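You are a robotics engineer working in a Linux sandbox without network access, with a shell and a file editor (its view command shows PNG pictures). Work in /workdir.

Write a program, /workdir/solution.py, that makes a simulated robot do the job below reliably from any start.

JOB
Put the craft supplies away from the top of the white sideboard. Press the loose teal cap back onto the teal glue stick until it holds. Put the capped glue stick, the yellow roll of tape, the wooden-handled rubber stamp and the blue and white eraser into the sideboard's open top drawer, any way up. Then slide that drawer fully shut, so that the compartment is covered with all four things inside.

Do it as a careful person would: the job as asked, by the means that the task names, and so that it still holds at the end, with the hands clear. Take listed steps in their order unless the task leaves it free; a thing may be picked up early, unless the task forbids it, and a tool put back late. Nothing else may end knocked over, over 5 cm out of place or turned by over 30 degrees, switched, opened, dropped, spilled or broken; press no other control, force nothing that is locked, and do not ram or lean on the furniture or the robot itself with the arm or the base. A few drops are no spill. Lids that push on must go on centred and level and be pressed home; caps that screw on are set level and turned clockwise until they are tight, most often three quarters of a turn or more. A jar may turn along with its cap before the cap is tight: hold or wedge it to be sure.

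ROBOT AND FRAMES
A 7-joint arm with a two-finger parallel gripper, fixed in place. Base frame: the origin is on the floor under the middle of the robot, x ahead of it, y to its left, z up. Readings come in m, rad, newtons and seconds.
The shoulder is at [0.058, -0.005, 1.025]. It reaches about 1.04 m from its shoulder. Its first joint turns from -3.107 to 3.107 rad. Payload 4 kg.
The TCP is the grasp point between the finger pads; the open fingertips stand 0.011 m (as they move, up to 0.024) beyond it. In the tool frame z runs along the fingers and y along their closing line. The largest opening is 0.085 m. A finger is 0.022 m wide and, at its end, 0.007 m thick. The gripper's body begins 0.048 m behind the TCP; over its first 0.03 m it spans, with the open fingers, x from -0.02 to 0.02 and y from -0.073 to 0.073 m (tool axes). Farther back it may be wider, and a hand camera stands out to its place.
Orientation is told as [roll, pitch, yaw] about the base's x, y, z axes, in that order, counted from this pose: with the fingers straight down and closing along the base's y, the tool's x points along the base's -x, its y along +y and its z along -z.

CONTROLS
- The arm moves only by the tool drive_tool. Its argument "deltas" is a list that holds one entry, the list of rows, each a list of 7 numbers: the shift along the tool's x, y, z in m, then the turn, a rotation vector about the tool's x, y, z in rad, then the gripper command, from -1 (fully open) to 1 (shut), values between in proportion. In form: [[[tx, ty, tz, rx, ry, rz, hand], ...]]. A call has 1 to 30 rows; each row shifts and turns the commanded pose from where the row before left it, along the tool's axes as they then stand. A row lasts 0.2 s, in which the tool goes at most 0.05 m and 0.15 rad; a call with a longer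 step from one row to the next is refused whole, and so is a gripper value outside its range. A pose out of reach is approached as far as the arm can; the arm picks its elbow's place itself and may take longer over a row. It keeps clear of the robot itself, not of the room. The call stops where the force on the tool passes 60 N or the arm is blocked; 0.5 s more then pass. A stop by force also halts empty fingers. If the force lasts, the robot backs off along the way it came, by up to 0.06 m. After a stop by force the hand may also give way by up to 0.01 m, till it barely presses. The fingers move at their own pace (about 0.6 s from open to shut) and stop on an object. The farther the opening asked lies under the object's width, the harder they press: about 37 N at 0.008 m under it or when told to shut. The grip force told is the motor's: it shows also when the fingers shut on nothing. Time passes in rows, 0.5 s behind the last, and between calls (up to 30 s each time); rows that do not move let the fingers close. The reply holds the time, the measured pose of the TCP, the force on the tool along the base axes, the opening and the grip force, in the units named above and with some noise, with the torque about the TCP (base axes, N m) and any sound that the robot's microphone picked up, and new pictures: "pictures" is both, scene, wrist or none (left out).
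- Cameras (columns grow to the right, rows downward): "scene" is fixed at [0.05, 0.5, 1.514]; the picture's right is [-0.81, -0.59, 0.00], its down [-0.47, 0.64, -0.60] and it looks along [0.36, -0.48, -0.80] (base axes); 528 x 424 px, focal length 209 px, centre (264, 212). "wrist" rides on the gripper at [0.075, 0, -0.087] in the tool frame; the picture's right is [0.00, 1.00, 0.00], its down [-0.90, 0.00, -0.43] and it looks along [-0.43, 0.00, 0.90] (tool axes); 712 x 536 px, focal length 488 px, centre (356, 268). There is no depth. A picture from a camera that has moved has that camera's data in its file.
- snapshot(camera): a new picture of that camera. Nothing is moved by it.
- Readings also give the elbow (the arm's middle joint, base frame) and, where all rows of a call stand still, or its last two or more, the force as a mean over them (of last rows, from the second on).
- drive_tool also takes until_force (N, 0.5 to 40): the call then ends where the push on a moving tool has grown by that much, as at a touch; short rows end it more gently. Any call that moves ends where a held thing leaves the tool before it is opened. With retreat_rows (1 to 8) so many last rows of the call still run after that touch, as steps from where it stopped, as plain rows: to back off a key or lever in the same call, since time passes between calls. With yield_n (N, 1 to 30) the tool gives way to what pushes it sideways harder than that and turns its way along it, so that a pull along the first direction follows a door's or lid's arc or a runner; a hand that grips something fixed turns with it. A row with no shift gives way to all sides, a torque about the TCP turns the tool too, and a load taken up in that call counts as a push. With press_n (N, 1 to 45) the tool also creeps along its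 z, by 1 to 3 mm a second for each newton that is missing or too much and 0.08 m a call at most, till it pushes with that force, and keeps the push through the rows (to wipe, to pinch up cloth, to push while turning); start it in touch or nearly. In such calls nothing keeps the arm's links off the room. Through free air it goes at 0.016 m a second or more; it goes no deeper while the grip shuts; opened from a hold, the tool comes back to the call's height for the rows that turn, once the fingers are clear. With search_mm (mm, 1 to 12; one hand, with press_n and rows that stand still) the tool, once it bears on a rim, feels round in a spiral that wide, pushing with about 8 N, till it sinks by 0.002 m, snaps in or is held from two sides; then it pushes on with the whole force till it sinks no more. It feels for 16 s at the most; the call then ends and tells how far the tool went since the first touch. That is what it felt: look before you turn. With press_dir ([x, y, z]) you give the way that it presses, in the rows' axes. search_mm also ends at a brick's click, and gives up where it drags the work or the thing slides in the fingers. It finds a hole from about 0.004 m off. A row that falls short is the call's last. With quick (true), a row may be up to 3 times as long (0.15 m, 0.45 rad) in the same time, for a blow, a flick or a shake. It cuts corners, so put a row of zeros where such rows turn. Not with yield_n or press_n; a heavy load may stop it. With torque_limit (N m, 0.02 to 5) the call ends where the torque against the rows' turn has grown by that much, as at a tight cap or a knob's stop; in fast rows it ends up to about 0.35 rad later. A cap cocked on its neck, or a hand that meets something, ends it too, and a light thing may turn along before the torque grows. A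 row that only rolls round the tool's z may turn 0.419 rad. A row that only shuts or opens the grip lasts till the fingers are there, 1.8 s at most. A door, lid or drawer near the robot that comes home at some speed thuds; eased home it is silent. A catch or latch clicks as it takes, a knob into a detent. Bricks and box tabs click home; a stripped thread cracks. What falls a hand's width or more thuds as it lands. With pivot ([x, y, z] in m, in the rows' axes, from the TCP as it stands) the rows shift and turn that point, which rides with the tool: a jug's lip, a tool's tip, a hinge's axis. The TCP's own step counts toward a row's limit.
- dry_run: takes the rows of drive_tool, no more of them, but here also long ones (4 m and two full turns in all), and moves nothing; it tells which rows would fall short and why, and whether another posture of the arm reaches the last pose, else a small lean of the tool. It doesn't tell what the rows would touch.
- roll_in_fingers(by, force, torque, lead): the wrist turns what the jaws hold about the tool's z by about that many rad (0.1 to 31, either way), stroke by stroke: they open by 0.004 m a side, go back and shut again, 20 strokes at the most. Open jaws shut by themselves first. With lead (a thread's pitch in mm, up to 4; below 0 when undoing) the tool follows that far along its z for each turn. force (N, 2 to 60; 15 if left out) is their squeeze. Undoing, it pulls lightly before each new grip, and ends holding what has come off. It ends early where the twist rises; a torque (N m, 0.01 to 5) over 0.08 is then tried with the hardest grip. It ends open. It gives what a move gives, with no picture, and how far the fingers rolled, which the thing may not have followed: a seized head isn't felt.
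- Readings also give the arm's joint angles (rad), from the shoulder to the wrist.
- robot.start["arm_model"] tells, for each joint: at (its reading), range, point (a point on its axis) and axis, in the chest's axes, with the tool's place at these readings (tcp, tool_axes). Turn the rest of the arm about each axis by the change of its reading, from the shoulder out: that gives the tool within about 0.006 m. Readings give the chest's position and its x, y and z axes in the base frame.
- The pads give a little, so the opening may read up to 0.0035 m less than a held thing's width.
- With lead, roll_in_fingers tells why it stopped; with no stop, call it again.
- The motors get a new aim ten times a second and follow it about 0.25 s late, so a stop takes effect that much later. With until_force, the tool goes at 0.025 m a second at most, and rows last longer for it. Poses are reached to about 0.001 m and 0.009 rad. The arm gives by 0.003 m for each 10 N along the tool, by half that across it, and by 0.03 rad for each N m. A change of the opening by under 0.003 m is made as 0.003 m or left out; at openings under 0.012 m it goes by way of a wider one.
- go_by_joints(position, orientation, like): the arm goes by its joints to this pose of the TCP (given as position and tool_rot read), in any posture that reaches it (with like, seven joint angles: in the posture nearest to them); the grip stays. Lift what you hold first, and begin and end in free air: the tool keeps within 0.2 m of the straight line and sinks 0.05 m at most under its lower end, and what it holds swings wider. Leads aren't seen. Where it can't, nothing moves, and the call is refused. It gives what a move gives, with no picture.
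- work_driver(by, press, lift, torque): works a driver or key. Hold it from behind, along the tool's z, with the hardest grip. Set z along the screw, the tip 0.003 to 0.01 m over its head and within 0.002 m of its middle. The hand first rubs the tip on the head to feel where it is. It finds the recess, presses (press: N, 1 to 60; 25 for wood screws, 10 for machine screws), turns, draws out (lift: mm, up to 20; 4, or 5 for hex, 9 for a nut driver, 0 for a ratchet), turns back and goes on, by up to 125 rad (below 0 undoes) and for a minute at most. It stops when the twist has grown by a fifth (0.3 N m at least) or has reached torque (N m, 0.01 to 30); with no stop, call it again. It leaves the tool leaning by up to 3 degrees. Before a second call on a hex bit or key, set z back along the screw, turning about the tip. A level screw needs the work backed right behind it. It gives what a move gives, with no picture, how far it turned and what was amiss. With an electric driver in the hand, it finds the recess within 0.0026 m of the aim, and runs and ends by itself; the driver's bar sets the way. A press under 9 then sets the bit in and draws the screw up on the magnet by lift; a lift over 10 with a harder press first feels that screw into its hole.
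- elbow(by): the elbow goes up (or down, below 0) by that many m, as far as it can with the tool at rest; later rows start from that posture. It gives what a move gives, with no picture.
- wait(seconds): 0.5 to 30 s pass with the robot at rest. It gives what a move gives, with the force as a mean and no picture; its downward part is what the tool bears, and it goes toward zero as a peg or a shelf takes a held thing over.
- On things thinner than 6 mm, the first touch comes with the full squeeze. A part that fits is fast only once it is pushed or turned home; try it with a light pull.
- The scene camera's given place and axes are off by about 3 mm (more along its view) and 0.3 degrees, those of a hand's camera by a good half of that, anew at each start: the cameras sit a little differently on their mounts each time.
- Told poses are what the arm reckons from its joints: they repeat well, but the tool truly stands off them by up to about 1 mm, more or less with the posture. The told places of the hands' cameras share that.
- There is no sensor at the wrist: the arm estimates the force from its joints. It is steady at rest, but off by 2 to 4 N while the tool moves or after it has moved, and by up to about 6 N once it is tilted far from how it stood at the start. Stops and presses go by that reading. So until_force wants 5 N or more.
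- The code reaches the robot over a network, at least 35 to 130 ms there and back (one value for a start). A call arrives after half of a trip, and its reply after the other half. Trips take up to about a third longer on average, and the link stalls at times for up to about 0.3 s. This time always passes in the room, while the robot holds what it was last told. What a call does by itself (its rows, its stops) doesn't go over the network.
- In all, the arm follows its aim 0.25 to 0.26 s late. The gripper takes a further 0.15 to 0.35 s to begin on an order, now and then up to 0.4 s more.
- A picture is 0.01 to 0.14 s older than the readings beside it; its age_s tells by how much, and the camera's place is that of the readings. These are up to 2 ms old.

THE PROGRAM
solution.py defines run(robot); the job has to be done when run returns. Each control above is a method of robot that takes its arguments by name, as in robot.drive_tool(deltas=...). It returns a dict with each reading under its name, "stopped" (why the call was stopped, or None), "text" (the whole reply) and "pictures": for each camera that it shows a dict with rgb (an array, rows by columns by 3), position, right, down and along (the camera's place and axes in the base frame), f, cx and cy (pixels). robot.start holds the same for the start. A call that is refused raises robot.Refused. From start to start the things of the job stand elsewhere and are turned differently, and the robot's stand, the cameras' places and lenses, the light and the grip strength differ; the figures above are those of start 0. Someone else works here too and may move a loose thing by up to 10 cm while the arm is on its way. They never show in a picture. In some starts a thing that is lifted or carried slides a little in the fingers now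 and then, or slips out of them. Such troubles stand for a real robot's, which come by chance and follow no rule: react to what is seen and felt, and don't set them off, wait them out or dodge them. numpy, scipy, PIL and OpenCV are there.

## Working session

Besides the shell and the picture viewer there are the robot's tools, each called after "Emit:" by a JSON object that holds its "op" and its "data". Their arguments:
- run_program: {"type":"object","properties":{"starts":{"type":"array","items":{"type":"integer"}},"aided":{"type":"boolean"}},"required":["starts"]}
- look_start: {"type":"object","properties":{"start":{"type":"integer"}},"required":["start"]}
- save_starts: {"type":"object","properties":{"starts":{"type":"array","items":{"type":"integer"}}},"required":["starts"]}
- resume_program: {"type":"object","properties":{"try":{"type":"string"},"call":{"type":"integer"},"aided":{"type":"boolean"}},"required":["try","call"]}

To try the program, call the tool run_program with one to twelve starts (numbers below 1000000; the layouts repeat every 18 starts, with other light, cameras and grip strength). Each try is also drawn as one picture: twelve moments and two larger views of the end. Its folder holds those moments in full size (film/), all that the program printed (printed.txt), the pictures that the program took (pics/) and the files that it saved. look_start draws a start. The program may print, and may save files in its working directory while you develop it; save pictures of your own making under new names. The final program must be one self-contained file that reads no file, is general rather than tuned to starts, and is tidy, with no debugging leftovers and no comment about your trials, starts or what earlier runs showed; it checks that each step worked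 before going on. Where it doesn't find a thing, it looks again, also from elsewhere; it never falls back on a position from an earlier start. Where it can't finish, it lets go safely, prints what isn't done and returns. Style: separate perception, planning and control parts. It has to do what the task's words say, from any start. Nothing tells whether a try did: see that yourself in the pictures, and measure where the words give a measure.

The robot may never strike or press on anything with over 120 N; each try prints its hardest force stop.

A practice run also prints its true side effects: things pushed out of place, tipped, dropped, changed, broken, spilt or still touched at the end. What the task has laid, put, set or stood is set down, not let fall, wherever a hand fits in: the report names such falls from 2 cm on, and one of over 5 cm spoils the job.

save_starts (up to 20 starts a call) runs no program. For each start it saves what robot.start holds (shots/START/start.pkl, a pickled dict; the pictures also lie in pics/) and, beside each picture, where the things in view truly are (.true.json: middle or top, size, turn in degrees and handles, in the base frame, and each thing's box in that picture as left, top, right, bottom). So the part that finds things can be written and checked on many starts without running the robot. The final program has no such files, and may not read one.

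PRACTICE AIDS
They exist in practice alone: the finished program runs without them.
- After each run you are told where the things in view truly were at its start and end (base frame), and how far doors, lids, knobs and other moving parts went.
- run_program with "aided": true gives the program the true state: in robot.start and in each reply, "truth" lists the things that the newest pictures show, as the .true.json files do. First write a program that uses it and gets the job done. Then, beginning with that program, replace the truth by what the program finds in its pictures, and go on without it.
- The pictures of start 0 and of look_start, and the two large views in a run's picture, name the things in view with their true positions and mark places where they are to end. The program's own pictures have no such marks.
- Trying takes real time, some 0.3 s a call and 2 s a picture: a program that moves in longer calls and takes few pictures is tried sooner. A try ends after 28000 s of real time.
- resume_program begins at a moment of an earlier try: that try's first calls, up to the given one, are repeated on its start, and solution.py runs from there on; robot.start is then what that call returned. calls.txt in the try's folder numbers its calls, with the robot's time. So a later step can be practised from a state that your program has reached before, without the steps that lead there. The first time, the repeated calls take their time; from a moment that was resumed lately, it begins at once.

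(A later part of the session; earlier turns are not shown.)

```bash
cd /workdir && sed -n 1260,1820p solution.py
```

```text
        miss = self.pose.inverse() @ pose
        return np.linalg.norm(miss.p) < distance and Rotation.from_matrix(miss.R).magnitude() < angle

    def view(self, held=None, covered=True):
        """The newest wrist picture, with the fingers and what they hold marked as in the way."""
        covers = [corners(*box) for box in finger_boxes(self.width)] if covered else []
        covers += [held.pose.outer(held.kind.points)] if held else []
        return View(self.reading["pictures"]["wrist"], [self.pose.outer(body) for body in covers])

    def scene_view(self):
        """The newest scene picture, with the arm marked as in the way."""
        joints = [self.reach.shoulder - 0.3 * UP, self.reach.shoulder, np.array(self.reading["elbow"]),
                  self.pose.outer([0, 0, -HAND_LENGTH]), self.pose.p]
        girth = corners([-0.055] * 3, [0.055] * 3)
        links = [np.vstack([a + girth, b + girth]) for a, b in zip(joints, joints[1:])]
        return View(self.reading["pictures"]["scene"], links)

    def rows(self, poses):
        hand = float(np.clip(1 - 2 * self.asked / WIDE_OPEN, -1, 1))
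        steps = [before.inverse() @ after for before, after in zip([self.aim] + poses, poses)]
        return [[*step.p.tolist(), *Rotation.from_matrix(step.R).as_rotvec().tolist(), hand] for step in steps]

    def drive(self, poses, rest=0, pictures="none", **limits):
        """Goes through the poses and rests for some rows. Tells why it did not get there, if so."""
        poses = poses + [poses[-1] if poses else self.aim] * rest
        while poses:
            batch, poses = poses[:30], poses[30:]
            try:
                self.reading = self.robot.drive_tool(deltas=[self.rows(batch)],
                                                     pictures="none" if poses else pictures, **limits)
            except self.robot.Refused as refusal:
                raise Stopped(f"a move was refused ({refusal})") from refusal
            if self.reading["stopped"] or not self.near(batch[-1], 0.02, 0.12):
                self.aim = self.pose
                return self.reading["stopped"] or "the arm fell short of a pose"
            self.aim = batch[-1]
        return None

    def go(self, *stops, step=FAST, pictures="none"):
        """Goes through free air by straight lines, and makes sure that it has arrived."""
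        for _ in range(3):
            why = self.drive(self.reach.through([self.aim, *stops], step), 2, pictures)
            if why:
                raise Stopped(why)
            if self.near(stops[-1], 0.003, 0.02):
                return
            self.aim, stops = self.pose, stops[-1:]
        if not self.near(stops[-1], 0.008, 0.06):
            raise Stopped("the arm fell short of a pose")

    def swing_to(self, goal):
        """Goes to a pose high in free air, ending with the elbow up and the wrist in mid range."""
        angles = Rotation.from_matrix(goal.R @ self.AT_REST).as_euler("xyz")
        try:
            self.reading = self.robot.go_by_joints(position=goal.p.tolist(), orientation=angles.tolist(),
                                                   like=[self.reach.bearing(goal.p), 0.2, 0.0, 1.6, 0.0, 0.9, 0.0])
        except self.robot.Refused:
            return False
        self.aim = self.pose
        return self.near(goal, 0.02, 0.12)

    def raise_elbow(self):
        """Brings the elbow back on top if it has swung aside."""
        wrist = self.reach.wrist(self.pose)
        aside = np.cross(UP, wrist) @ (self.reading["elbow"] - self.reach.shoulder) / np.hypot(*wrist[:2])
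        if abs(aside) > 0.09:
            with contextlib.suppress(self.robot.Refused):
                self.reading = self.robot.elbow(by=0.25)

    def look(self, held=None):
        why = self.drive([], 1, "wrist")
        if why:
            raise Stopped(why)
        return self.view(held=held)

    def can_do(self, stops):
        """Whether the arm could go through these poses."""
        way = self.reach.through([self.aim, *stops], 0.05)
        way = way[::-max(1, int(np.ceil(len(way) / 28)))][::-1]
        try:
            return not self.robot.dry_run(deltas=[self.rows(way)]).get("would fall short")
        except self.robot.Refused:
            return False

    def set_fingers(self, opening):
        self.asked = opening
        self.drive([], 5)

    def shift(self, by):
        """Moves slowly by a shift, close to other things."""
        return self.drive(self.reach.between(self.aim, self.aim.shifted(by), self.SLOW))

    def feel(self, by, force):
        """Moves slowly by a shift until something resists. Tells whether something did."""
        return bool(self.drive(self.reach.between(self.aim, self.aim.shifted(by), 0.005), until_force=force))

    def thread(self, legs, point):
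        """Leads a point of the tool frame along (poses, gain) legs. After each leg that share of the miss
        is taken off the following ones. Tells whether nothing held the point up."""
        bias = np.zeros(3)
        for poses, gain in legs:
            if self.drive([pose.shifted(-bias) for pose in poses], 2):
                return False
            miss = self.pose.outer(point) - poses[-1].outer(point)
            if gain < 1 and miss[2] > 0.0018:
                return False
            bias += gain * miss
        return True


# ======================================================================================
# The job
# ======================================================================================

class Missing(Trouble):
    """A thing is nowhere to be seen."""


class Job:
    TRIES = 8

    def __init__(self, robot):
        self.arm = Arm(robot)
        self.reach = self.arm.reach
        self.board, self.clutter = None, {}
        self.things = {}                        # where each kind was last seen or put
        self.held, self.held_width = None, 0.0  # what is in the fingers, in the tool frame
        self.missed = []                        # tool poses at which a grasp has failed
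        self.placed = set()                     # the kinds that were set down in the drawer
        self.capped = self.shut = False

    # ---- Looking ---------------------------------------------------------------------

    @property
    def kinds(self):
        return SUPPLIES if self.capped else [CAP, OPEN_STICK] + SUPPLIES[1:]

    @property
    def loose_kinds(self):
        return [kind for kind in self.kinds if not (self.held and self.held.kind is kind)]

    @property
    def surroundings(self):
        return Surroundings(self.board, list(self.clutter.values()), list(self.things.values()))

    def in_drawer(self, kind):
        return kind in self.things and self.board.level(self.things[kind]) < self.board.TOP

    def in_hand(self, tool):
        """The held thing as it is with the tool at that pose."""
        return Thing(self.held.kind, tool @ self.held.pose)

    def viewpoint(self, x, y, z, distance, pitch):
        target = self.board.frame.outer([x, y, z])
        return viewpoint(target, self.board.heading, distance, pitch, self.arm.mount, self.reach)

    def look_from(self, pose):
        self.move(*self.route(pose), pictures="wrist")
        return self.arm.view(held=self.held)

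    def find_sideboard(self):
        """Guesses its place from all pictures so far and checks the guess from above the drawer."""
        arm = self.arm
        views = [arm.scene_view(), arm.view()]
        for aside in (0, 0, 0.7, -0.7, 0, 1.4, -1.4, 0):
            self.board = guess_sideboard(views)[0]
            pose = lookout(self.viewpoint(-0.1, 0, 0.75, 0.5, 0.55), aside, self.reach)
            with contextlib.suppress(Stopped):
                if not arm.swing_to(pose):
                    arm.go(pose)
            views.append(arm.look())
            self.board, plainness = max((fit_sideboard(views[2:], guess) for guess in guess_sideboard(views)[:3]),
                                        key=lambda fit: fit[1])
            if plainness > 0.35:
                return views[-1]
        raise Missing("the sideboard and its open drawer were not found")

    def survey(self, shift=0.0, drawer_view=None):
        """Looks over the whole top and finds what is on it: from above, and if that is not enough, from the front."""
        self.arm.asked = self.arm.asked if self.held else WIDE_OPEN
        wanted, views = [kind for kind in self.loose_kinds if not self.in_drawer(kind)], []
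        for x, pitch in ((0.13, 0.75 - 2 * abs(shift)), (0.0, 0.8)):
            sides = np.array([0.15, -0.08, -0.31]) + shift
            if self.board.frame.inner(self.arm.pose.p)[1] < sides[1]:
                sides = sides[::-1]
            views += [self.look_from(self.viewpoint(x, y, self.board.TOP, 0.43, pitch)) for y in sides]
            if drawer_view and drawer_view not in views:
                views.append(drawer_view)
                self.board = fit_sideboard(views, self.board)[0]
                self.clutter["drawer"] = Clutter.in_drawer(views, self.board)
            found = find_all(views, wanted, self.board.TOP, lambda point: self.board.over_top(point, -0.02))
            if len(found) == len(wanted):
                break
        self.things = {kind: thing for kind, thing in self.things.items() if self.in_drawer(kind)}
        self.things.update({thing.kind: thing for thing in found})
        self.clutter["top"] = Clutter.on_top(views, self.board, found)

    def inspect_drawer(self, shift=0.0):
        """Looks into the drawer and notes which of the supplies are in it."""
        board = self.board
        self.arm.asked = self.arm.asked if self.held else WIDE_OPEN
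        views = [self.look_from(self.viewpoint(x, y + shift, board.FLOOR, 0.46, pitch))
                 for x, y, pitch in ((-0.1, 0.07, 0.45), (-0.06, -0.07, 0.6))]
        for view in views:
            view.cover(board.frame.outer(corners((0, -0.4, board.TOP), (0.3, 0.4, board.TOP))))
        wanted = [kind for kind in self.loose_kinds if self.in_drawer(kind) or kind not in self.things]
        found = find_all(views, wanted, board.FLOOR, board.over_drawer)
        self.things = {kind: thing for kind, thing in self.things.items() if kind not in wanted}
        self.things.update({thing.kind: thing for thing in found})

    def locate(self, kind):
        """Where a thing is. One that is missing is sought on the top and in the drawer."""
        looks = [(self.survey, 0.0), (self.inspect_drawer, 0.0), (self.survey, 0.12), (self.survey, -0.1),
                 (self.inspect_drawer, 0.07), (self.inspect_drawer, -0.07)]
        if not self.board.over_top(self.arm.pose.p):
            looks[:2] = looks[1::-1]
        while kind not in self.things:
            if not looks:
                raise Missing(f"the {kind.name} was not found")
            look, shift = looks.pop(0)
            self.unwind()
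            look(shift)
        return self.things[kind]

    def find_near(self, views, old, radius):
        others = [thing for thing in self.things.values() if thing.kind is not old.kind]
        return find(views, old.kind, self.board.level(old),
                    lambda point: np.linalg.norm(point - old.middle) < radius, others)

    def study(self, old, radius=0.12):
        """Looks at a thing from several sides, to tell how it rests. Gives None if it is not about there."""
        self.arm.asked, views, thing = WIDE_OPEN, [], None
        for pose in plan_side_views(old.middle, self.arm.mount, self.reach, self.surroundings):
            views.append(self.look_from(pose))
            thing = self.find_near(views, old, radius)
            if len(views) > 1 and (not thing or thing.upright):
                break
        self.things.pop(old.kind, None)
        if thing:
            self.things[old.kind], thing.studied = thing, True
        return thing

    def refresh(self, view, wanted):
        """Finds again in a close view what lies nearby, since things may have been moved.
        Gives the wanted kind, if the view shows it."""
        for kind in sorted(self.things, key=lambda other: other is not wanted):
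            old = self.things[kind]
            if kind is wanted or np.linalg.norm(old.middle - view.camera.p) < 0.35:
                new = self.find_near([view], old, 0.13)
                if new and old.studied and np.linalg.norm(new.middle - old.middle) < 0.008:
                    old.pose = old.pose.shifted([*(new.middle - old.middle)[:2], 0.0])
                elif new and (kind is wanted or new.likeness > 0.62 and np.linalg.norm(new.middle - old.middle) > 0.01):
                    self.things[kind] = new
                elif kind is wanted:
                    del self.things[kind]
        return self.things.get(wanted)

    # ---- Moving things ---------------------------------------------------------------

    @property
    def hand_points(self):
        return hand_points(max(self.arm.width, self.arm.asked), self.held)

    def route(self, goal):
        return plan_route(self.arm.aim, goal, self.hand_points, self.reach, self.surroundings, bool(self.held))[1:]

    def back_out(self):
        """Draws the hand out from under the top, if it has reached in there."""
        outward = self.surroundings.way_out(self.arm.aim, self.hand_points)
        if outward.any():
            self.arm.shift(outward + 0.005 * UP)
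            self.check_hold()

    def move(self, *stops, pictures="none"):
        try:
            self.arm.go(*stops, step=Arm.CAREFUL if self.held else Arm.FAST, pictures=pictures)
        finally:
            self.check_hold()

    def travel(self, goal):
        self.move(*self.route(goal))

    def unwind(self, stuck=False):
        """Brings the arm back to an easy posture, if it has drifted from it or is stuck."""
        if (stuck or self.arm.twisted) and not self.held:
            pose = lookout(self.viewpoint(-0.1, 0, 0.75, 0.5, 0.55), 0, self.reach)
            with contextlib.suppress(Stopped):
                self.travel(Pose(pose.p, self.arm.aim.R))
            if self.arm.pose.p[2] > self.board.TOP + 0.25:
                self.arm.swing_to(pose)
        self.arm.raise_elbow()

    def check_hold(self):
        if self.held and (self.arm.lost_hold or self.arm.width < 0.5 * self.held_width):
            name, self.held = self.held.kind.name, None
            raise Trouble(f"the {name} slipped out of the fingers")

    def choose_grasp(self, thing, purpose):
        def cost(pose):
            return purpose(pose) + sum(3 * ramp(np.linalg.norm(pose.R - miss.R), 0.8, 0.2) for miss in self.missed
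                                       if np.linalg.norm(pose.p - miss.p) < 0.02)

        for grasp in plan_grasps(thing, self.reach, self.surroundings, cost):
            if self.arm.can_do(self.route(grasp.hover) + [grasp.pose]):
                return grasp
        del self.things[thing.kind]
        raise Trouble(f"the {thing.kind.name} is out of reach")

    def pick(self, kind, purpose=lambda pose: 0.0):
        """Takes a thing, after a close look at it. The fingers end shut on it, at its place."""
        arm, thing = self.arm, self.locate(kind)
        self.unwind()
        grasp = self.choose_grasp(thing, purpose)
        for _ in range(4):
            arm.asked = grasp.opening if self.in_drawer(kind) or grasp.crowding > 2.0 else WIDE_OPEN
            before, thing = thing.middle, self.refresh(self.look_from(grasp.hover), kind)
            if not thing:
                raise Trouble(f"the {kind.name} is not where it was")
            grasp = self.choose_grasp(thing, lambda pose: purpose(pose) + 0.3 * np.linalg.norm(pose.R - arm.aim.R))
            if np.linalg.norm(thing.middle - before) < 0.012:
                break
        arm.asked = grasp.opening
        self.travel(grasp.hover)
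        del self.things[kind]
        self.missed.append(grasp.pose)
        met = arm.feel(0.5 * (grasp.pose.p - arm.aim.p), 8)
        overlap, share = match(arm.look(), kind, thing.pose)
        if share > 0.3 and overlap < 0.25:
            raise Trouble(f"the {kind.name} has been moved")
        if (met or arm.feel(grasp.pose.p - arm.aim.p, 8)) and not arm.near(grasp.pose, 0.004, 0.05):
            raise Trouble(f"the fingers met something on their way to the {kind.name}")
        arm.set_fingers(0.0)
        if not -0.007 < arm.width - grasp.width < 0.004:
            raise Trouble(f"the fingers did not close on the {kind.name} as they should")
        self.missed.pop()
        in_hand = arm.pose.inverse() @ thing.pose
        off_middle = (arm.pose.inner(thing.middle) - grasp.pose.inner(thing.middle))[1]
        self.held, self.held_width = Thing(kind, in_hand.shifted([0, -off_middle, 0])), arm.width
        self.back_out()

    def set_down(self, spots, tilts=(0.0,), purpose=lambda pose: 0.0):
        """Lowers the held thing onto the best of the spots until it rests, and lets go."""
        arm = self.arm
        poses = plan_set_downs(self.held, self.held_width, arm.aim, spots, self.reach, self.surroundings,
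                               tilts, purpose)
        pose = next((p for p in poses if arm.can_do(self.route(p))), None)
        if not pose:
            raise Trouble(f"there is no room to put the {self.held.kind.name} down")
        self.travel(pose.shifted(0.03 * UP))
        self.lower(pose.p[2])
        self.let_go()

    def lower(self, height):
        """Goes down until the held thing rests, which it should with the TCP at that height."""
        arm = self.arm
        for _ in range(4):
            before = arm.pose.p[2]
            arm.feel(UP * (height - 0.012 - before), 6)
            self.check_hold()
            if arm.pose.p[2] < height + 0.004 or before - arm.pose.p[2] < 0.002:
                return

    def let_go(self):
        """Opens the fingers and rises into free air."""
        arm = self.arm
        if self.held:
            self.things[self.held.kind] = self.in_hand(arm.pose)
        self.held, arm.aim = None, arm.pose
        arm.set_fingers(min(arm.width + 0.02, WIDE_OPEN))
        self.back_out()
        arm.shift(0.04 * UP)
        above = arm.aim.shifted(max(self.board.TOP + 0.11 - arm.aim.p[2], 0.03) * UP)
        arm.go(*([above] if self.reach.strain(above) < np.inf else []), self.reach.drawn_in(above))
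        arm.raise_elbow()

    def stow(self, kind):
        """Sets a thing down in the drawer. One that has fallen into it is laid anew, if the hand fits in."""
        if not self.held:
            thing = self.locate(kind)
            if self.in_drawer(kind):
                grasps = [] if kind in self.placed else plan_grasps(thing, self.reach, self.surroundings)
                self.placed.add(kind)
                if not grasps or grasps[0].crowding > 5.0:
                    return
            self.pick(kind)
        flat = np.ptp(self.in_hand(self.arm.pose).pose.outer(kind.points)[:, 2]) < 0.03
        self.set_down(drawer_spots(self.board, self.arm.pose.p), (0.0, -0.15, -0.3) if flat else (0.0,))
        self.placed.add(kind)

    # ---- The cap ---------------------------------------------------------------------

    def stand_up(self, kind):
        """Gets a round thing upright on the top, by quarter turns about the fingers' closing line.
        From where the hand cannot turn it, it is first laid down at a better place."""
        board = self.board
        for _ in range(8):
            thing = self.locate(kind)
            on_top = board.level(thing) == board.TOP
            if on_top and not thing.upright:
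                thing = self.study(thing)
                if not thing:
                    continue
            if on_top and thing.upright:
                return thing
            self.pick(kind, lambda pose: 4.0 * (on_top and not righting_tilts(self.things[kind], pose)))
            tilts = righting_tilts(self.in_hand(self.arm.pose), self.arm.pose) if on_top else []
            self.set_down(top_spots(board, self.arm.pose.p), tilts + [0.0],
                          lambda pose: lying_cost(self.in_hand(pose), self.reach))
        raise Trouble(f"the {kind.name} would not stand up")

    def cap_stick(self):
        if self.held:
            self.set_down(top_spots(self.board, self.arm.pose.p))
        if OPEN_STICK in self.things and CAP not in self.things:    # a cap that slipped may sit on the stick
            perch = np.array([*self.things[OPEN_STICK].middle[:2], self.board.PERCH])
            self.study(Thing(CAP, Pose(perch, STANDING)), 0.01)
        self.stand_up(CAP)
        stick = self.stand_up(OPEN_STICK)
        self.pick(CAP, lambda pose: capping_cost(pose, stick, self.reach))
        if not self.in_hand(self.arm.pose).upright:
            raise Trouble("the cap is not upright")
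        taken = self.held.pose
        for allowance, doubt in ((0.0, 0.0028), (-0.5, 0.005), (0.7, 0.0)):
            tool, rim = self.measure_fit(taken, doubt)
            foot = self.held.pose.p
            if self.arm.thread(plan_hooking(tool, foot, rim, allowance), foot) and self.press_cap(rim):
                return
            self.check_hold()
            self.arm.shift(0.03 * UP)
        raise Trouble("the cap did not go onto the stick")

    def measure_fit(self, taken, doubt):
        """Measures the stick, and the cap between the pads, in two close views. Goes to just over the stick.
        Gives the tool axes that hold the cap level and the middle of the neck's rim."""
        arm = self.arm
        for _ in range(3):
            stick = self.locate(OPEN_STICK)
            if not stick.upright or self.in_drawer(OPEN_STICK):
                raise Trouble("the stick is not standing on the top")
            pairs = plan_stick_views(stick, self.held, self.held_width, arm.pose, self.reach, self.surroundings)
            if not pairs:
                raise Trouble("the stick is out of reach")
            views = [(self.look_from(pose), arm.view(covered=False)) for pose in pairs[0]]
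            rim = neck_rim([view for view, _ in views], stick.pose)
            if rim is not None:
                break
            self.refresh(self.look_from(Pose(np.array([*arm.aim.p[:2], self.board.TOP + 0.16]), arm.aim.R)), OPEN_STICK)
        else:
            raise Trouble("the stick's neck could not be measured")
        stick.pose = Pose(np.array([*rim[:2], stick.pose.p[2]]), np.eye(3))
        cap = fit_held_cap([view for _, view in views], arm.mount, self.held.pose)
        change = self.held.pose.inverse() @ cap
        if np.hypot(*change.p[:2]) > 0.005 or abs(change.p[2]) > 0.008 or change.R[2, 2] < np.cos(0.12):
            raise Trouble("the cap has shifted in the fingers")
        self.held.pose = cap = settle_depth(cap, taken, arm.mount, rim[2] - stick.foot - NECK_TOP, doubt)
        tool = level_tool(cap, attitude_angles(arm.aim.R)[0])
        over = Pose(rim + 0.02 * UP - tool @ cap.p, tool)
        self.move(Pose(np.array([*arm.aim.p[:2], over.p[2]]), tool), over)
        return tool, rim

    def press_cap(self, rim):
        """Presses the seated cap home, harder each time. Tells whether it went; then the hand holds the stick."""
        arm = self.arm
        for force in (18, 26, 34):
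            met = arm.feel(-(0.007 + force * Arm.GIVE) * UP, force)
            self.check_hold()
            snapped, tool = "snap" in arm.heard, arm.pose
            home = met and abs(tool.outer(self.held.pose.p)[2] - rim[2] + NECK_TOP - CAP_HOME) < 0.002
            if snapped or home and force == 34:
                self.held, self.capped = Thing(STICK, tool.inverse() @ self.things.pop(OPEN_STICK).pose), True
                arm.shift(0.015 * UP)
                return True
            if not met:
                break
            arm.shift(0.003 * UP)
        return False

    # ---- The drawer ------------------------------------------------------------------

    def check_drawer(self):
        """Looks that all four things are in the drawer, and seeks once more what turns out not to be."""
        self.inspect_drawer()
        for kind in SUPPLIES:
            if kind not in self.placed or kind not in self.things:
                try:
                    self.persist(self.stow, kind)
                except Missing:
                    print(f"The {kind.name} shows neither in the drawer nor on the top.")

    def shut_drawer(self):
        arm, board, inward = self.arm, self.board, self.board.frame.R[:, 0]
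        self.unwind()
        arm.asked = 0.0
        way = next((w for w in plan_pushes(board, self.reach) if arm.can_do(self.route(w[0]) + w[1:])), None)
        if not way:
            raise Trouble("the drawer's front is out of reach")
        self.travel(way[0])
        why = arm.drive(self.reach.through(way[:-1], Arm.SLOW))
        for force in () if why else (15, 25):
            met = arm.feel(way[-1].p - arm.aim.p + (0.01 + force * Arm.GIVE) * inward, force)
            left = (way[-1].p - arm.pose.p) @ inward
            self.shut = met and left < (0.015 if "click" in arm.heard else 0.008 if force == 25 else -np.inf)
            if self.shut:
                break
            arm.shift(-0.005 * inward)
        arm.shift(-0.05 * inward)
        if not self.shut:
            raise Trouble("the drawer did not go home")
        arm.drive(self.reach.between(arm.aim, arm.aim.shifted(0.15 * UP), Arm.CAREFUL))

    # ---- All of it -------------------------------------------------------------------

    def persist(self, step, *arguments):
        """Does a step, and after any trouble clears the hand and does it again."""
        for tries_left in reversed(range(self.TRIES)):
            try:
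                return step(*arguments)
            except Trouble as trouble:
                if isinstance(trouble, Missing) or not tries_left:
                    raise
                print(f"Trying again: {trouble}.")
                if not self.held and self.arm.pose.p[2] < self.board.TOP + 0.2:
                    with contextlib.suppress(Trouble):
                        self.let_go()
                self.unwind(isinstance(trouble, Stopped))

    def give_up(self):
        """Sets down what is held, wherever the hand is, and moves the hand clear."""
        arm, board = self.arm, self.board
        if self.held:
            spots = top_spots if board.over_top(arm.pose.p) else drawer_spots
            with contextlib.suppress(Trouble):
                self.set_down(spots(board, arm.pose.p))
        with contextlib.suppress(Trouble):
            if self.held:
                self.lower(board.FLOOR)
            self.let_go()

    def undone(self):
        steps = [] if self.capped else ["the cap is not on the glue stick"]
        steps += [f"the {kind.name} is not in the drawer" for kind in SUPPLIES if kind not in self.placed]
        return steps + ([] if self.shut else ["the drawer is not shut"])

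    def run(self):
        try:
            self.persist(self.survey, 0.0, self.find_sideboard())
            self.persist(self.cap_stick)
            for kind in SUPPLIES:
                with contextlib.suppress(Missing):
                    self.persist(self.stow, kind)
            self.persist(self.check_drawer)
            self.persist(self.shut_drawer)
        except Exception as trouble:    # whatever went wrong, end with the hand empty and clear
            print(f"Giving up: {trouble}.")
            if self.things or self.held:
                self.give_up()
        print("Not done: " + "; ".join(self.undone()) + "." if self.undone() else "All done.")


def run(robot):
    Job(robot).run()
```

Emit:
{"op": "run_program", "data": {"starts": [100,101,102,103,104,105,106,107,108,109,110,111], "aided": false}}

```text
start 100: the program ran to its end; ended at 200 s after 82 calls; force stops 0; side effects: none; picture: runs/037_start100/film.png
truly, at the start (base frame, m): glue stick middle [0.071, 0.83, 0.842], turned -101.0 degrees; washi tape roll middle [0.067, 0.664, 0.807], turned 62.0 degrees; top sideboard drawer inside top [0.13, 0.58, 0.576], turned 0.0 degrees; rubber stamp middle [0.284, 0.756, 0.839], turned 107.0 degrees; eraser middle [0.243, 0.679, 0.806], turned -40.0 degrees; top sideboard drawer middle [0.13, 0.518, 0.628], slid to 0.28 (shut 0.0, open 0.348)
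truly, at the end (base frame, m): top sideboard drawer middle [0.13, 0.798, 0.628], slid to -0.0 (shut 0.0, open 0.348); sponge middle [0.51, 0.728, 0.816]; art brush middle [0.196, 0.973, 0.924], turned -176.0 degrees; art brush middle [0.189, 0.983, 0.926], turned -172.0 degrees; tall glass middle [0.211, 0.986, 0.875], turned 90.0 degrees; art brush middle [0.204, 1.006, 0.926], turned 108.0 degrees
truly, parts that move: top sideboard drawer slides from 0 (shut) to 348 (open) mm: 280 at the start, -0 to 280 on the way, -0 at the end; kitchen scale tare button slides from 0 (shut) to 2 (open) mm: -0 at the start, -0 to -0 on the way, -0 at the end; Advent journal cover turns from 0 (shut) to 175 (open) degrees: -0 at the start, -0 to -0 on the way, -0 at the end; water mister trigger turns from 0 (shut) to 20 (open) degrees: -0 at the start, -0 to -0 on the way, -0 at the end
All done.

start 101: the program ran to its end; ended at 213 s after 83 calls; force stops 0; side effects: none; picture: runs/037_start101/film.png
truly, at the start (base frame, m): glue stick middle [0.822, 0.006, 0.842], turned -35.0 degrees; washi tape roll middle [0.737, -0.074, 0.807], turned 36.0 degrees; top sideboard drawer inside top [0.58, -0.18, 0.576], turned -90.0 degrees; rubber stamp middle [0.67, -0.364, 0.839], turned 8.0 degrees; eraser middle [0.721, -0.211, 0.806], turned -64.0 degrees; top sideboard drawer middle [0.518, -0.18, 0.628], slid to 0.28 (shut 0.0, open 0.348); glue stick cap middle [0.73, -0.134, 0.812], turned 0.0 degrees
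truly, at the end (base frame, m): top sideboard drawer middle [0.798, -0.18, 0.628], slid to -0.0 (shut 0.0, open 0.348); sponge middle [0.728, -0.56, 0.816]; art brush middle [0.972, -0.241, 0.924], turned 94.0 degrees; tall glass middle [0.986, -0.256, 0.875], turned 0.0 degrees; art brush middle [1.0, -0.239, 0.926], turned 50.0 degrees; art brush middle [1.006, -0.25, 0.926], turned 18.0 degrees
truly, parts that move: top sideboard drawer slides from 0 (shut) to 348 (open) mm: 280 at the start, -0 to 280 on the way, -0 at the end; kitchen scale tare button slides from 0 (shut) to 2 (open) mm: -0 at the start, -0 to -0 on the way, -0 at the end; Advent journal cover turns from 0 (shut) to 175 (open) degrees: -0 at the start, -0 to -0 on the way, -0 at the end; book press platen slides from 0 (shut) to 56 (open) mm: 0 at the start, 0 to 0 on the way, 0 at the end; middle sideboard drawer slides from 0 (shut) to 348 (open) mm: 0 at the start, 0 to 0 on the way, 0 at the end
All done.

start 102: the program ran to its end; ended at 226 s after 86 calls; force stops 0; side effects: none; picture: runs/037_start102/film.png
truly, at the start (base frame, m): glue stick middle [0.26, -0.658, 0.842], turned 30.0 degrees; washi tape roll middle [0.465, -0.471, 0.807], turned -179.0 degrees; top sideboard drawer inside top [0.283, -0.537, 0.576], turned -135.0 degrees; rubber stamp middle [0.48, -0.632, 0.839], turned 44.0 degrees; top sideboard drawer middle [0.239, -0.494, 0.628], slid to 0.28 (shut 0.0, open 0.348)
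truly, at the end (base frame, m): top sideboard drawer middle [0.437, -0.692, 0.628], slid to -0.0 (shut 0.0, open 0.348); sponge middle [0.119, -0.911, 0.816]; kitchen scale middle [0.651, -0.524, 0.809], turned -135.0 degrees; measuring jug middle [0.624, -0.792, 0.872], turned -105.0 degrees
truly, parts that move: top sideboard drawer slides from 0 (shut) to 348 (open) mm: 280 at the start, -0 to 280 on the way, -0 at the end; kitchen scale tare button slides from 0 (shut) to 2 (open) mm: -0 at the start, -0 to -0 on the way, -0 at the end; Advent journal cover turns from 0 (shut) to 175 (open) degrees: -0 at the start, -0 to -0 on the way, -0 at the end; middle sideboard drawer slides from 0 (shut) to 348 (open) mm: 0 at the start, 0 to 0 on the way, 0 at the end; book press platen slides from 0 (shut) to 56 (open) mm: 0 at the start, 0 to 0 on the way, 0 at the end; left sideboard door turns from 0 (shut) to 108 (open) degrees: 0 at the start, 0 to 0 on the way, 0 at the end
All done.

start 103: the program ran to its end; ended at 245 s after 86 calls; force stops 0; side effects: none; picture: runs/037_start103/film.png
truly, at the start (base frame, m): glue stick middle [0.62, 0.428, 0.842], turned -42.0 degrees; washi tape roll middle [0.76, 0.264, 0.807], turned -24.0 degrees; top sideboard drawer inside top [0.502, 0.318, 0.576], turned -45.0 degrees; rubber stamp middle [0.73, 0.373, 0.839], turned 143.0 degrees; eraser middle [0.839, 0.301, 0.806], turned -31.0 degrees; top sideboard drawer middle [0.458, 0.274, 0.628], slid to 0.28 (shut 0.0, open 0.348); kitchen scale tare button middle [0.547, 0.46, 0.819], slid to -0.0 (shut 0.0, open 0.002); glue stick cap middle [0.726, 0.307, 0.812], turned 45.0 degrees
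truly, at the end (base frame, m): top sideboard drawer middle [0.657, 0.472, 0.628], slid to -0.0 (shut 0.0, open 0.348); sponge middle [0.875, 0.154, 0.816]; kitchen scale middle [0.569, 0.56, 0.809], turned -45.0 degrees; measuring jug middle [0.838, 0.531, 0.872], turned -15.0 degrees; tall glass middle [0.993, 0.401, 0.875], turned 45.0 degrees; Advent journal cover middle [1.039, 0.287, 0.819], turned to -0.0 degrees (shut 0.0, open 175.0); Advent journal middle [1.038, 0.289, 0.81], turned -45.0 degrees
truly, parts that move: top sideboard drawer slides from 0 (shut) to 348 (open) mm: 280 at the start, -0 to 280 on the way, -0 at the end; kitchen scale tare button slides from 0 (shut) to 2 (open) mm: -0 at the start, -0 to -0 on the way, -0 at the end; book press crank turns from 0 (shut) to 2520 (open) degrees: 0.1 at the start, 0.1 to 0.1 on the way, 0.1 at the end; book press platen slides from 0 (shut) to 56 (open) mm: 0 at the start, 0 to 0 on the way, 0 at the end; Advent journal cover turns from 0 (shut) to 175 (open) degrees: -0 at the start, -0 to -0 on the way, -0 at the end; middle sideboard drawer slides from 0 (shut) to 348 (open) mm: 0 at the start, 0 to 0 on the way, 0 at the end; right sideboard door turns from 0 (shut) to 108 (open) degrees: 0 at the start, 0 to 0 on the way, 0 at the end; left sideboard door turns from 0 (shut) to 108 (open) degrees: 0 at the start, 0 to 0 on the way, 0 at the end
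All done.

start 104: the program ran to its end; ended at 218 s after 84 calls; force stops 0; side effects: none; picture: runs/037_start104/film.png
truly, at the start (base frame, m): glue stick middle [0.695, 0.17, 0.842], turned -30.0 degrees; washi tape roll middle [0.694, 0.237, 0.807], turned 23.0 degrees; top sideboard drawer inside top [0.58, 0.27, 0.576], turned -90.0 degrees; rubber stamp middle [0.83, 0.116, 0.839], turned 83.0 degrees; eraser middle [0.774, -0.009, 0.806], turned 75.0 degrees; top sideboard drawer middle [0.518, 0.27, 0.628], slid to 0.28 (shut 0.0, open 0.348)
truly, at the end (base frame, m): top sideboard drawer middle [0.798, 0.27, 0.628], slid to -0.0 (shut 0.0, open 0.348); kitchen scale tare button middle [0.712, 0.357, 0.819], slid to -0.0 (shut 0.0, open 0.002); kitchen scale middle [0.798, 0.412, 0.809], turned -90.0 degrees; measuring jug middle [0.968, 0.201, 0.872], turned -60.0 degrees
truly, parts that move: top sideboard drawer slides from 0 (shut) to 348 (open) mm: 280 at the start, -0 to 280 on the way, -0 at the end; kitchen scale tare button slides from 0 (shut) to 2 (open) mm: -0 at the start, -0 to -0 on the way, -0 at the end; water mister trigger turns from 0 (shut) to 20 (open) degrees: -0 at the start, -0 to -0 on the way, -0 at the end; book press platen slides from 0 (shut) to 56 (open) mm: 0 at the start, 0 to 0 on the way, 0 at the end; Advent journal cover turns from 0 (shut) to 175 (open) degrees: -0 at the start, -0 to -0 on the way, -0 at the end; middle sideboard drawer slides from 0 (shut) to 348 (open) mm: 0 at the start, 0 to 0 on the way, 0 at the end; left sideboard door turns from 0 (shut) to 108 (open) degrees: 0 at the start, 0 to 0 on the way, 0 at the end
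All done.

start 105: the program ran to its end; ended at 215 s after 85 calls; force stops 0; side effects: none; picture: runs/037_start105/film.png
truly, at the start (base frame, m): glue stick middle [0.271, -0.683, 0.842], turned -91.0 degrees; washi tape roll middle [0.334, -0.608, 0.807], turned 70.0 degrees; top sideboard drawer inside top [0.32, -0.53, 0.576], turned -180.0 degrees; rubber stamp middle [0.151, -0.741, 0.839], turned -55.0 degrees; eraser middle [0.035, -0.85, 0.806], turned -26.0 degrees; top sideboard drawer middle [0.32, -0.468, 0.628], slid to 0.28 (shut 0.0, open 0.348); sponge middle [-0.06, -0.678, 0.816]
truly, at the end (base frame, m): top sideboard drawer middle [0.32, -0.748, 0.628], slid to -0.0 (shut 0.0, open 0.348); kitchen scale tare button middle [0.413, -0.662, 0.819], slid to -0.0 (shut 0.0, open 0.002); kitchen scale middle [0.468, -0.748, 0.809], turned -180.0 degrees
truly, parts that move: top sideboard drawer slides from 0 (shut) to 348 (open) mm: 280 at the start, -0 to 280 on the way, -0 at the end; kitchen scale tare button slides from 0 (shut) to 2 (open) mm: -0 at the start, -0 to -0 on the way, -0 at the end; book press crank turns from 0 (shut) to 2520 (open) degrees: 0.1 at the start, 0.1 to 0.1 on the way, 0.1 at the end; book press platen slides from 0 (shut) to 56 (open) mm: 0 at the start, 0 to 0 on the way, 0 at the end; Advent journal cover turns from 0 (shut) to 175 (open) degrees: -0 at the start, -0 to -0 on the way, -0 at the end; left sideboard door turns from 0 (shut) to 108 (open) degrees: 0 at the start, 0 to 0 on the way, 0 at the end
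All done.

start 106: the program ran to its end; ended at 235 s after 89 calls; force stops 0; side effects: none; picture: runs/037_start106/film.png
truly, at the start (base frame, m): glue stick middle [0.807, 0.119, 0.842], turned 118.0 degrees; washi tape roll middle [0.784, 0.202, 0.807], turned -48.0 degrees; top sideboard drawer inside top [0.58, 0.07, 0.576], turned -90.0 degrees; rubber stamp middle [0.672, 0.019, 0.839], turned 180.0 degrees; eraser middle [0.808, -0.076, 0.806], turned -132.0 degrees; top sideboard drawer middle [0.518, 0.07, 0.628], slid to 0.28 (shut 0.0, open 0.348)
truly, at the end (base frame, m): top sideboard drawer middle [0.798, 0.07, 0.628], slid to -0.0 (shut 0.0, open 0.348); kitchen scale tare button middle [0.768, 0.285, 0.819], slid to -0.0 (shut 0.0, open 0.002); kitchen scale middle [0.854, 0.34, 0.809], turned -90.0 degrees
truly, parts that move: top sideboard drawer slides from 0 (shut) to 348 (open) mm: 280 at the start, -0 to 280 on the way, -0 at the end; kitchen scale tare button slides from 0 (shut) to 2 (open) mm: -0 at the start, -0 to -0 on the way, -0 at the end; Advent journal cover turns from 0 (shut) to 175 (open) degrees: -0 at the start, -0 to -0 on the way, -0 at the end; middle sideboard drawer slides from 0 (shut) to 348 (open) mm: 0 at the start, 0 to 0 on the way, 0 at the end
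All done.

start 107: the program ran to its end; ended at 240 s after 75 calls; force stops 0; side effects: none; picture: runs/037_start107/film.png
truly, at the start (base frame, m): glue stick middle [0.203, -0.696, 0.842], turned -122.0 degrees; washi tape roll middle [0.279, -0.775, 0.807], turned -92.0 degrees; top sideboard drawer inside top [0.27, -0.58, 0.576], turned 180.0 degrees; rubber stamp middle [0.099, -0.679, 0.839], turned 92.0 degrees; top sideboard drawer middle [0.27, -0.518, 0.628], slid to 0.28 (shut 0.0, open 0.348)
truly, at the end (base frame, m): glue stick middle [0.203, -0.696, 0.842], turned -122.0 degrees; washi tape roll middle [0.279, -0.775, 0.807], turned -92.0 degrees; top sideboard drawer inside top [0.27, -0.58, 0.576], turned 180.0 degrees; rubber stamp middle [0.099, -0.679, 0.839], turned 92.0 degrees; eraser middle [0.074, -0.794, 0.806], turned 139.0 degrees; top sideboard drawer middle [0.27, -0.518, 0.628], slid to 0.28 (shut 0.0, open 0.348); glue stick cap middle [0.142, -0.73, 0.812], turned -90.0 degrees; sponge middle [-0.11, -0.728, 0.816]; measuring jug middle [0.221, -0.968, 0.872], turned -150.0 degrees; tall glass middle [0.02, -0.986, 0.875], turned -90.0 degrees; kitchen scale middle [0.432, -0.798, 0.809], turned 180.0 degrees; Advent journal cover middle [-0.132, -0.938, 0.819], turned to -0.0 degrees (shut 0.0, open 175.0); Advent journal middle [-0.13, -0.938, 0.81], turned 180.0 degrees
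truly, parts that move: top sideboard drawer slides from 0 (shut) to 348 (open) mm: 280 at the start, 280 to 280 on the way, 280 at the end; kitchen scale tare button slides from 0 (shut) to 2 (open) mm: -0 at the start, -0 to -0 on the way, -0 at the end; book press crank turns from 0 (shut) to 2520 (open) degrees: 0.1 at the start, 0.1 to 0.1 on the way, 0.1 at the end; book press platen slides from 0 (shut) to 56 (open) mm: 0 at the start, 0 to 0 on the way, 0 at the end; Advent journal cover turns from 0 (shut) to 175 (open) degrees: -0 at the start, -0 to -0 on the way, -0 at the end
Trying again: the cap is out of reach.
Trying again: the cap is out of reach.
Trying again: the cap is out of reach.
Trying again: the cap is out of reach.
Trying again: the cap is out of reach.
Trying again: the cap is out of reach.
Trying again: the cap is out of reach.
Giving up: the cap is out of reach.
Not done: the cap is not on the glue stick; the glue stick is not in the drawer; the tape is not in the drawer; the stamp is not in the drawer; the eraser is not in the drawer; the drawer is not shut.

start 108: the program ran to its end; ended at 224 s after 86 calls; force stops 0; side effects: none; picture: runs/037_start108/film.png
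truly, at the start (base frame, m): glue stick middle [0.823, 0.212, 0.842], turned 88.0 degrees; washi tape roll middle [0.767, 0.284, 0.807], turned -105.0 degrees; top sideboard drawer inside top [0.58, 0.27, 0.576], turned -90.0 degrees; rubber stamp middle [0.798, 0.094, 0.839], turned 67.0 degrees; eraser middle [0.921, -0.029, 0.806], turned 137.0 degrees; top sideboard drawer middle [0.518, 0.27, 0.628], slid to 0.28 (shut 0.0, open 0.348); sponge middle [0.728, -0.11, 0.816]
truly, at the end (base frame, m): top sideboard drawer middle [0.798, 0.27, 0.628], slid to -0.0 (shut 0.0, open 0.348); kitchen scale tare button middle [0.712, 0.442, 0.819], slid to -0.0 (shut 0.0, open 0.002); kitchen scale middle [0.798, 0.497, 0.809], turned -90.0 degrees; measuring jug middle [0.968, 0.287, 0.872], turned -60.0 degrees; sponge middle [0.728, -0.11, 0.816]; art brush middle [0.972, 0.101, 0.924], turned 94.0 degrees
truly, parts that move: top sideboard drawer slides from 0 (shut) to 348 (open) mm: 280 at the start, -0 to 280 on the way, -0 at the end; kitchen scale tare button slides from 0 (shut) to 2 (open) mm: -0 at the start, -0 to -0 on the way, -0 at the end; book press crank turns from 0 (shut) to 2520 (open) degrees: 0.1 at the start, 0.1 to 0.1 on the way, 0.1 at the end; Advent journal cover turns from 0 (shut) to 175 (open) degrees: -0 at the start, -0 to -0 on the way, -0 at the end; middle sideboard drawer slides from 0 (shut) to 348 (open) mm: 0 at the start, 0 to 0 on the way, 0 at the end; left sideboard door turns from 0 (shut) to 108 (open) degrees: 0 at the start, 0 to 0 on the way, 0 at the end
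All done.

start 109: the program ran to its end; ended at 238 s after 86 calls; force stops 0; side effects: none; picture: runs/037_start109/film.png
truly, at the start (base frame, m): glue stick middle [0.349, 0.629, 0.842], turned -129.0 degrees; rubber stamp middle [0.475, 0.604, 0.839], turned -125.0 degrees; eraser middle [0.599, 0.667, 0.806], turned -18.0 degrees; top sideboard drawer middle [0.176, 0.557, 0.628], slid to 0.28 (shut 0.0, open 0.348)
truly, at the end (base frame, m): top sideboard drawer middle [0.374, 0.755, 0.628], slid to -0.0 (shut 0.0, open 0.348); sponge middle [0.593, 0.437, 0.816]; kitchen scale middle [0.253, 0.876, 0.809], turned -45.0 degrees; measuring jug middle [0.521, 0.848, 0.872], turned -15.0 degrees; tall glass middle [0.677, 0.718, 0.875], turned 45.0 degrees
truly, parts that move: top sideboard drawer slides from 0 (shut) to 348 (open) mm: 280 at the start, -0 to 280 on the way, -0 at the end; kitchen scale tare button slides from 0 (shut) to 2 (open) mm: -0 at the start, -0 to -0 on the way, -0 at the end; Advent journal cover turns from 0 (shut) to 175 (open) degrees: -0 at the start, -0 to -0 on the way, -0 at the end; middle sideboard drawer slides from 0 (shut) to 348 (open) mm: 0 at the start, 0 to 0 on the way, 0 at the end; left sideboard door turns from 0 (shut) to 108 (open) degrees: 0 at the start, 0 to 0 on the way, 0 at the end
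All done.

start 110: the program ran to its end; ended at 214 s after 86 calls; force stops 0; side effects: none; picture: runs/037_start110/film.png
truly, at the start (base frame, m): glue stick middle [0.686, 0.237, 0.842], turned -101.0 degrees; washi tape roll middle [0.897, 0.041, 0.807], turned -6.0 degrees; top sideboard drawer inside top [0.58, 0.27, 0.576], turned -90.0 degrees; rubber stamp middle [0.81, -0.151, 0.839], turned 100.0 degrees; eraser middle [0.722, 0.092, 0.806], turned 46.0 degrees; top sideboard drawer middle [0.518, 0.27, 0.628], slid to 0.28 (shut 0.0, open 0.348)
truly, at the end (base frame, m): top sideboard drawer middle [0.798, 0.27, 0.628], slid to -0.0 (shut 0.0, open 0.348); kitchen scale tare button middle [0.712, 0.392, 0.819], slid to -0.0 (shut 0.0, open 0.002); kitchen scale middle [0.798, 0.447, 0.809], turned -90.0 degrees; measuring jug middle [0.968, 0.237, 0.872], turned -60.0 degrees
truly, parts that move: top sideboard drawer slides from 0 (shut) to 348 (open) mm: 280 at the start, -0 to 280 on the way, -0 at the end; kitchen scale tare button slides from 0 (shut) to 2 (open) mm: -0 at the start, -0 to -0 on the way, -0 at the end; book press crank turns from 0 (shut) to 2520 (open) degrees: 0.1 at the start, 0.1 to 0.1 on the way, 0.1 at the end; water mister trigger turns from 0 (shut) to 20 (open) degrees: -0 at the start, -0 to -0 on the way, -0 at the end; book press platen slides from 0 (shut) to 56 (open) mm: 0 at the start, 0 to 0 on the way, 0 at the end; Advent journal cover turns from 0 (shut) to 175 (open) degrees: -0 at the start, -0 to -0 on the way, -0 at the end; middle sideboard drawer slides from 0 (shut) to 348 (open) mm: 0 at the start, 0 to 0 on the way, 0 at the end; left sideboard door turns from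 0 (shut) to 108 (open) degrees: 0 at the start, 0 to 0 on the way, 0 at the end
All done.

start 111: the program ran to its end; ended at 227 s after 85 calls; force stops 0; side effects: none; picture: runs/037_start111/film.png
truly, at the start (base frame, m): glue stick middle [0.63, 0.351, 0.842], turned -23.0 degrees; washi tape roll middle [0.77, 0.376, 0.807], turned -82.0 degrees; top sideboard drawer inside top [0.53, 0.42, 0.576], turned -90.0 degrees; rubber stamp middle [0.694, 0.161, 0.839], turned -135.0 degrees; eraser middle [0.893, 0.21, 0.806], turned 80.0 degrees; top sideboard drawer middle [0.468, 0.42, 0.628], slid to 0.28 (shut 0.0, open 0.348)
truly, at the end (base frame, m): top sideboard drawer middle [0.748, 0.42, 0.628], slid to -0.0 (shut 0.0, open 0.348); kitchen scale middle [0.777, 0.69, 0.809], turned -90.0 degrees; sponge middle [0.678, 0.04, 0.816]; measuring jug middle [0.946, 0.48, 0.872], turned -60.0 degrees; art brush middle [0.951, 0.293, 0.924], turned 94.0 degrees
truly, parts that move: top sideboard drawer slides from 0 (shut) to 348 (open) mm: 280 at the start, -0 to 280 on the way, -0 at the end; kitchen scale tare button slides from 0 (shut) to 2 (open) mm: -0 at the start, -0 to -0 on the way, -0 at the end; Advent journal cover turns from 0 (shut) to 175 (open) degrees: -0 at the start, -0 to -0 on the way, -0 at the end; middle sideboard drawer slides from 0 (shut) to 348 (open) mm: 0 at the start, 0 to 0 on the way, 0 at the end; left sideboard door turns from 0 (shut) to 108 (open) degrees: 0 at the start, 0 to 0 on the way, 0 at the end
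All done.
```

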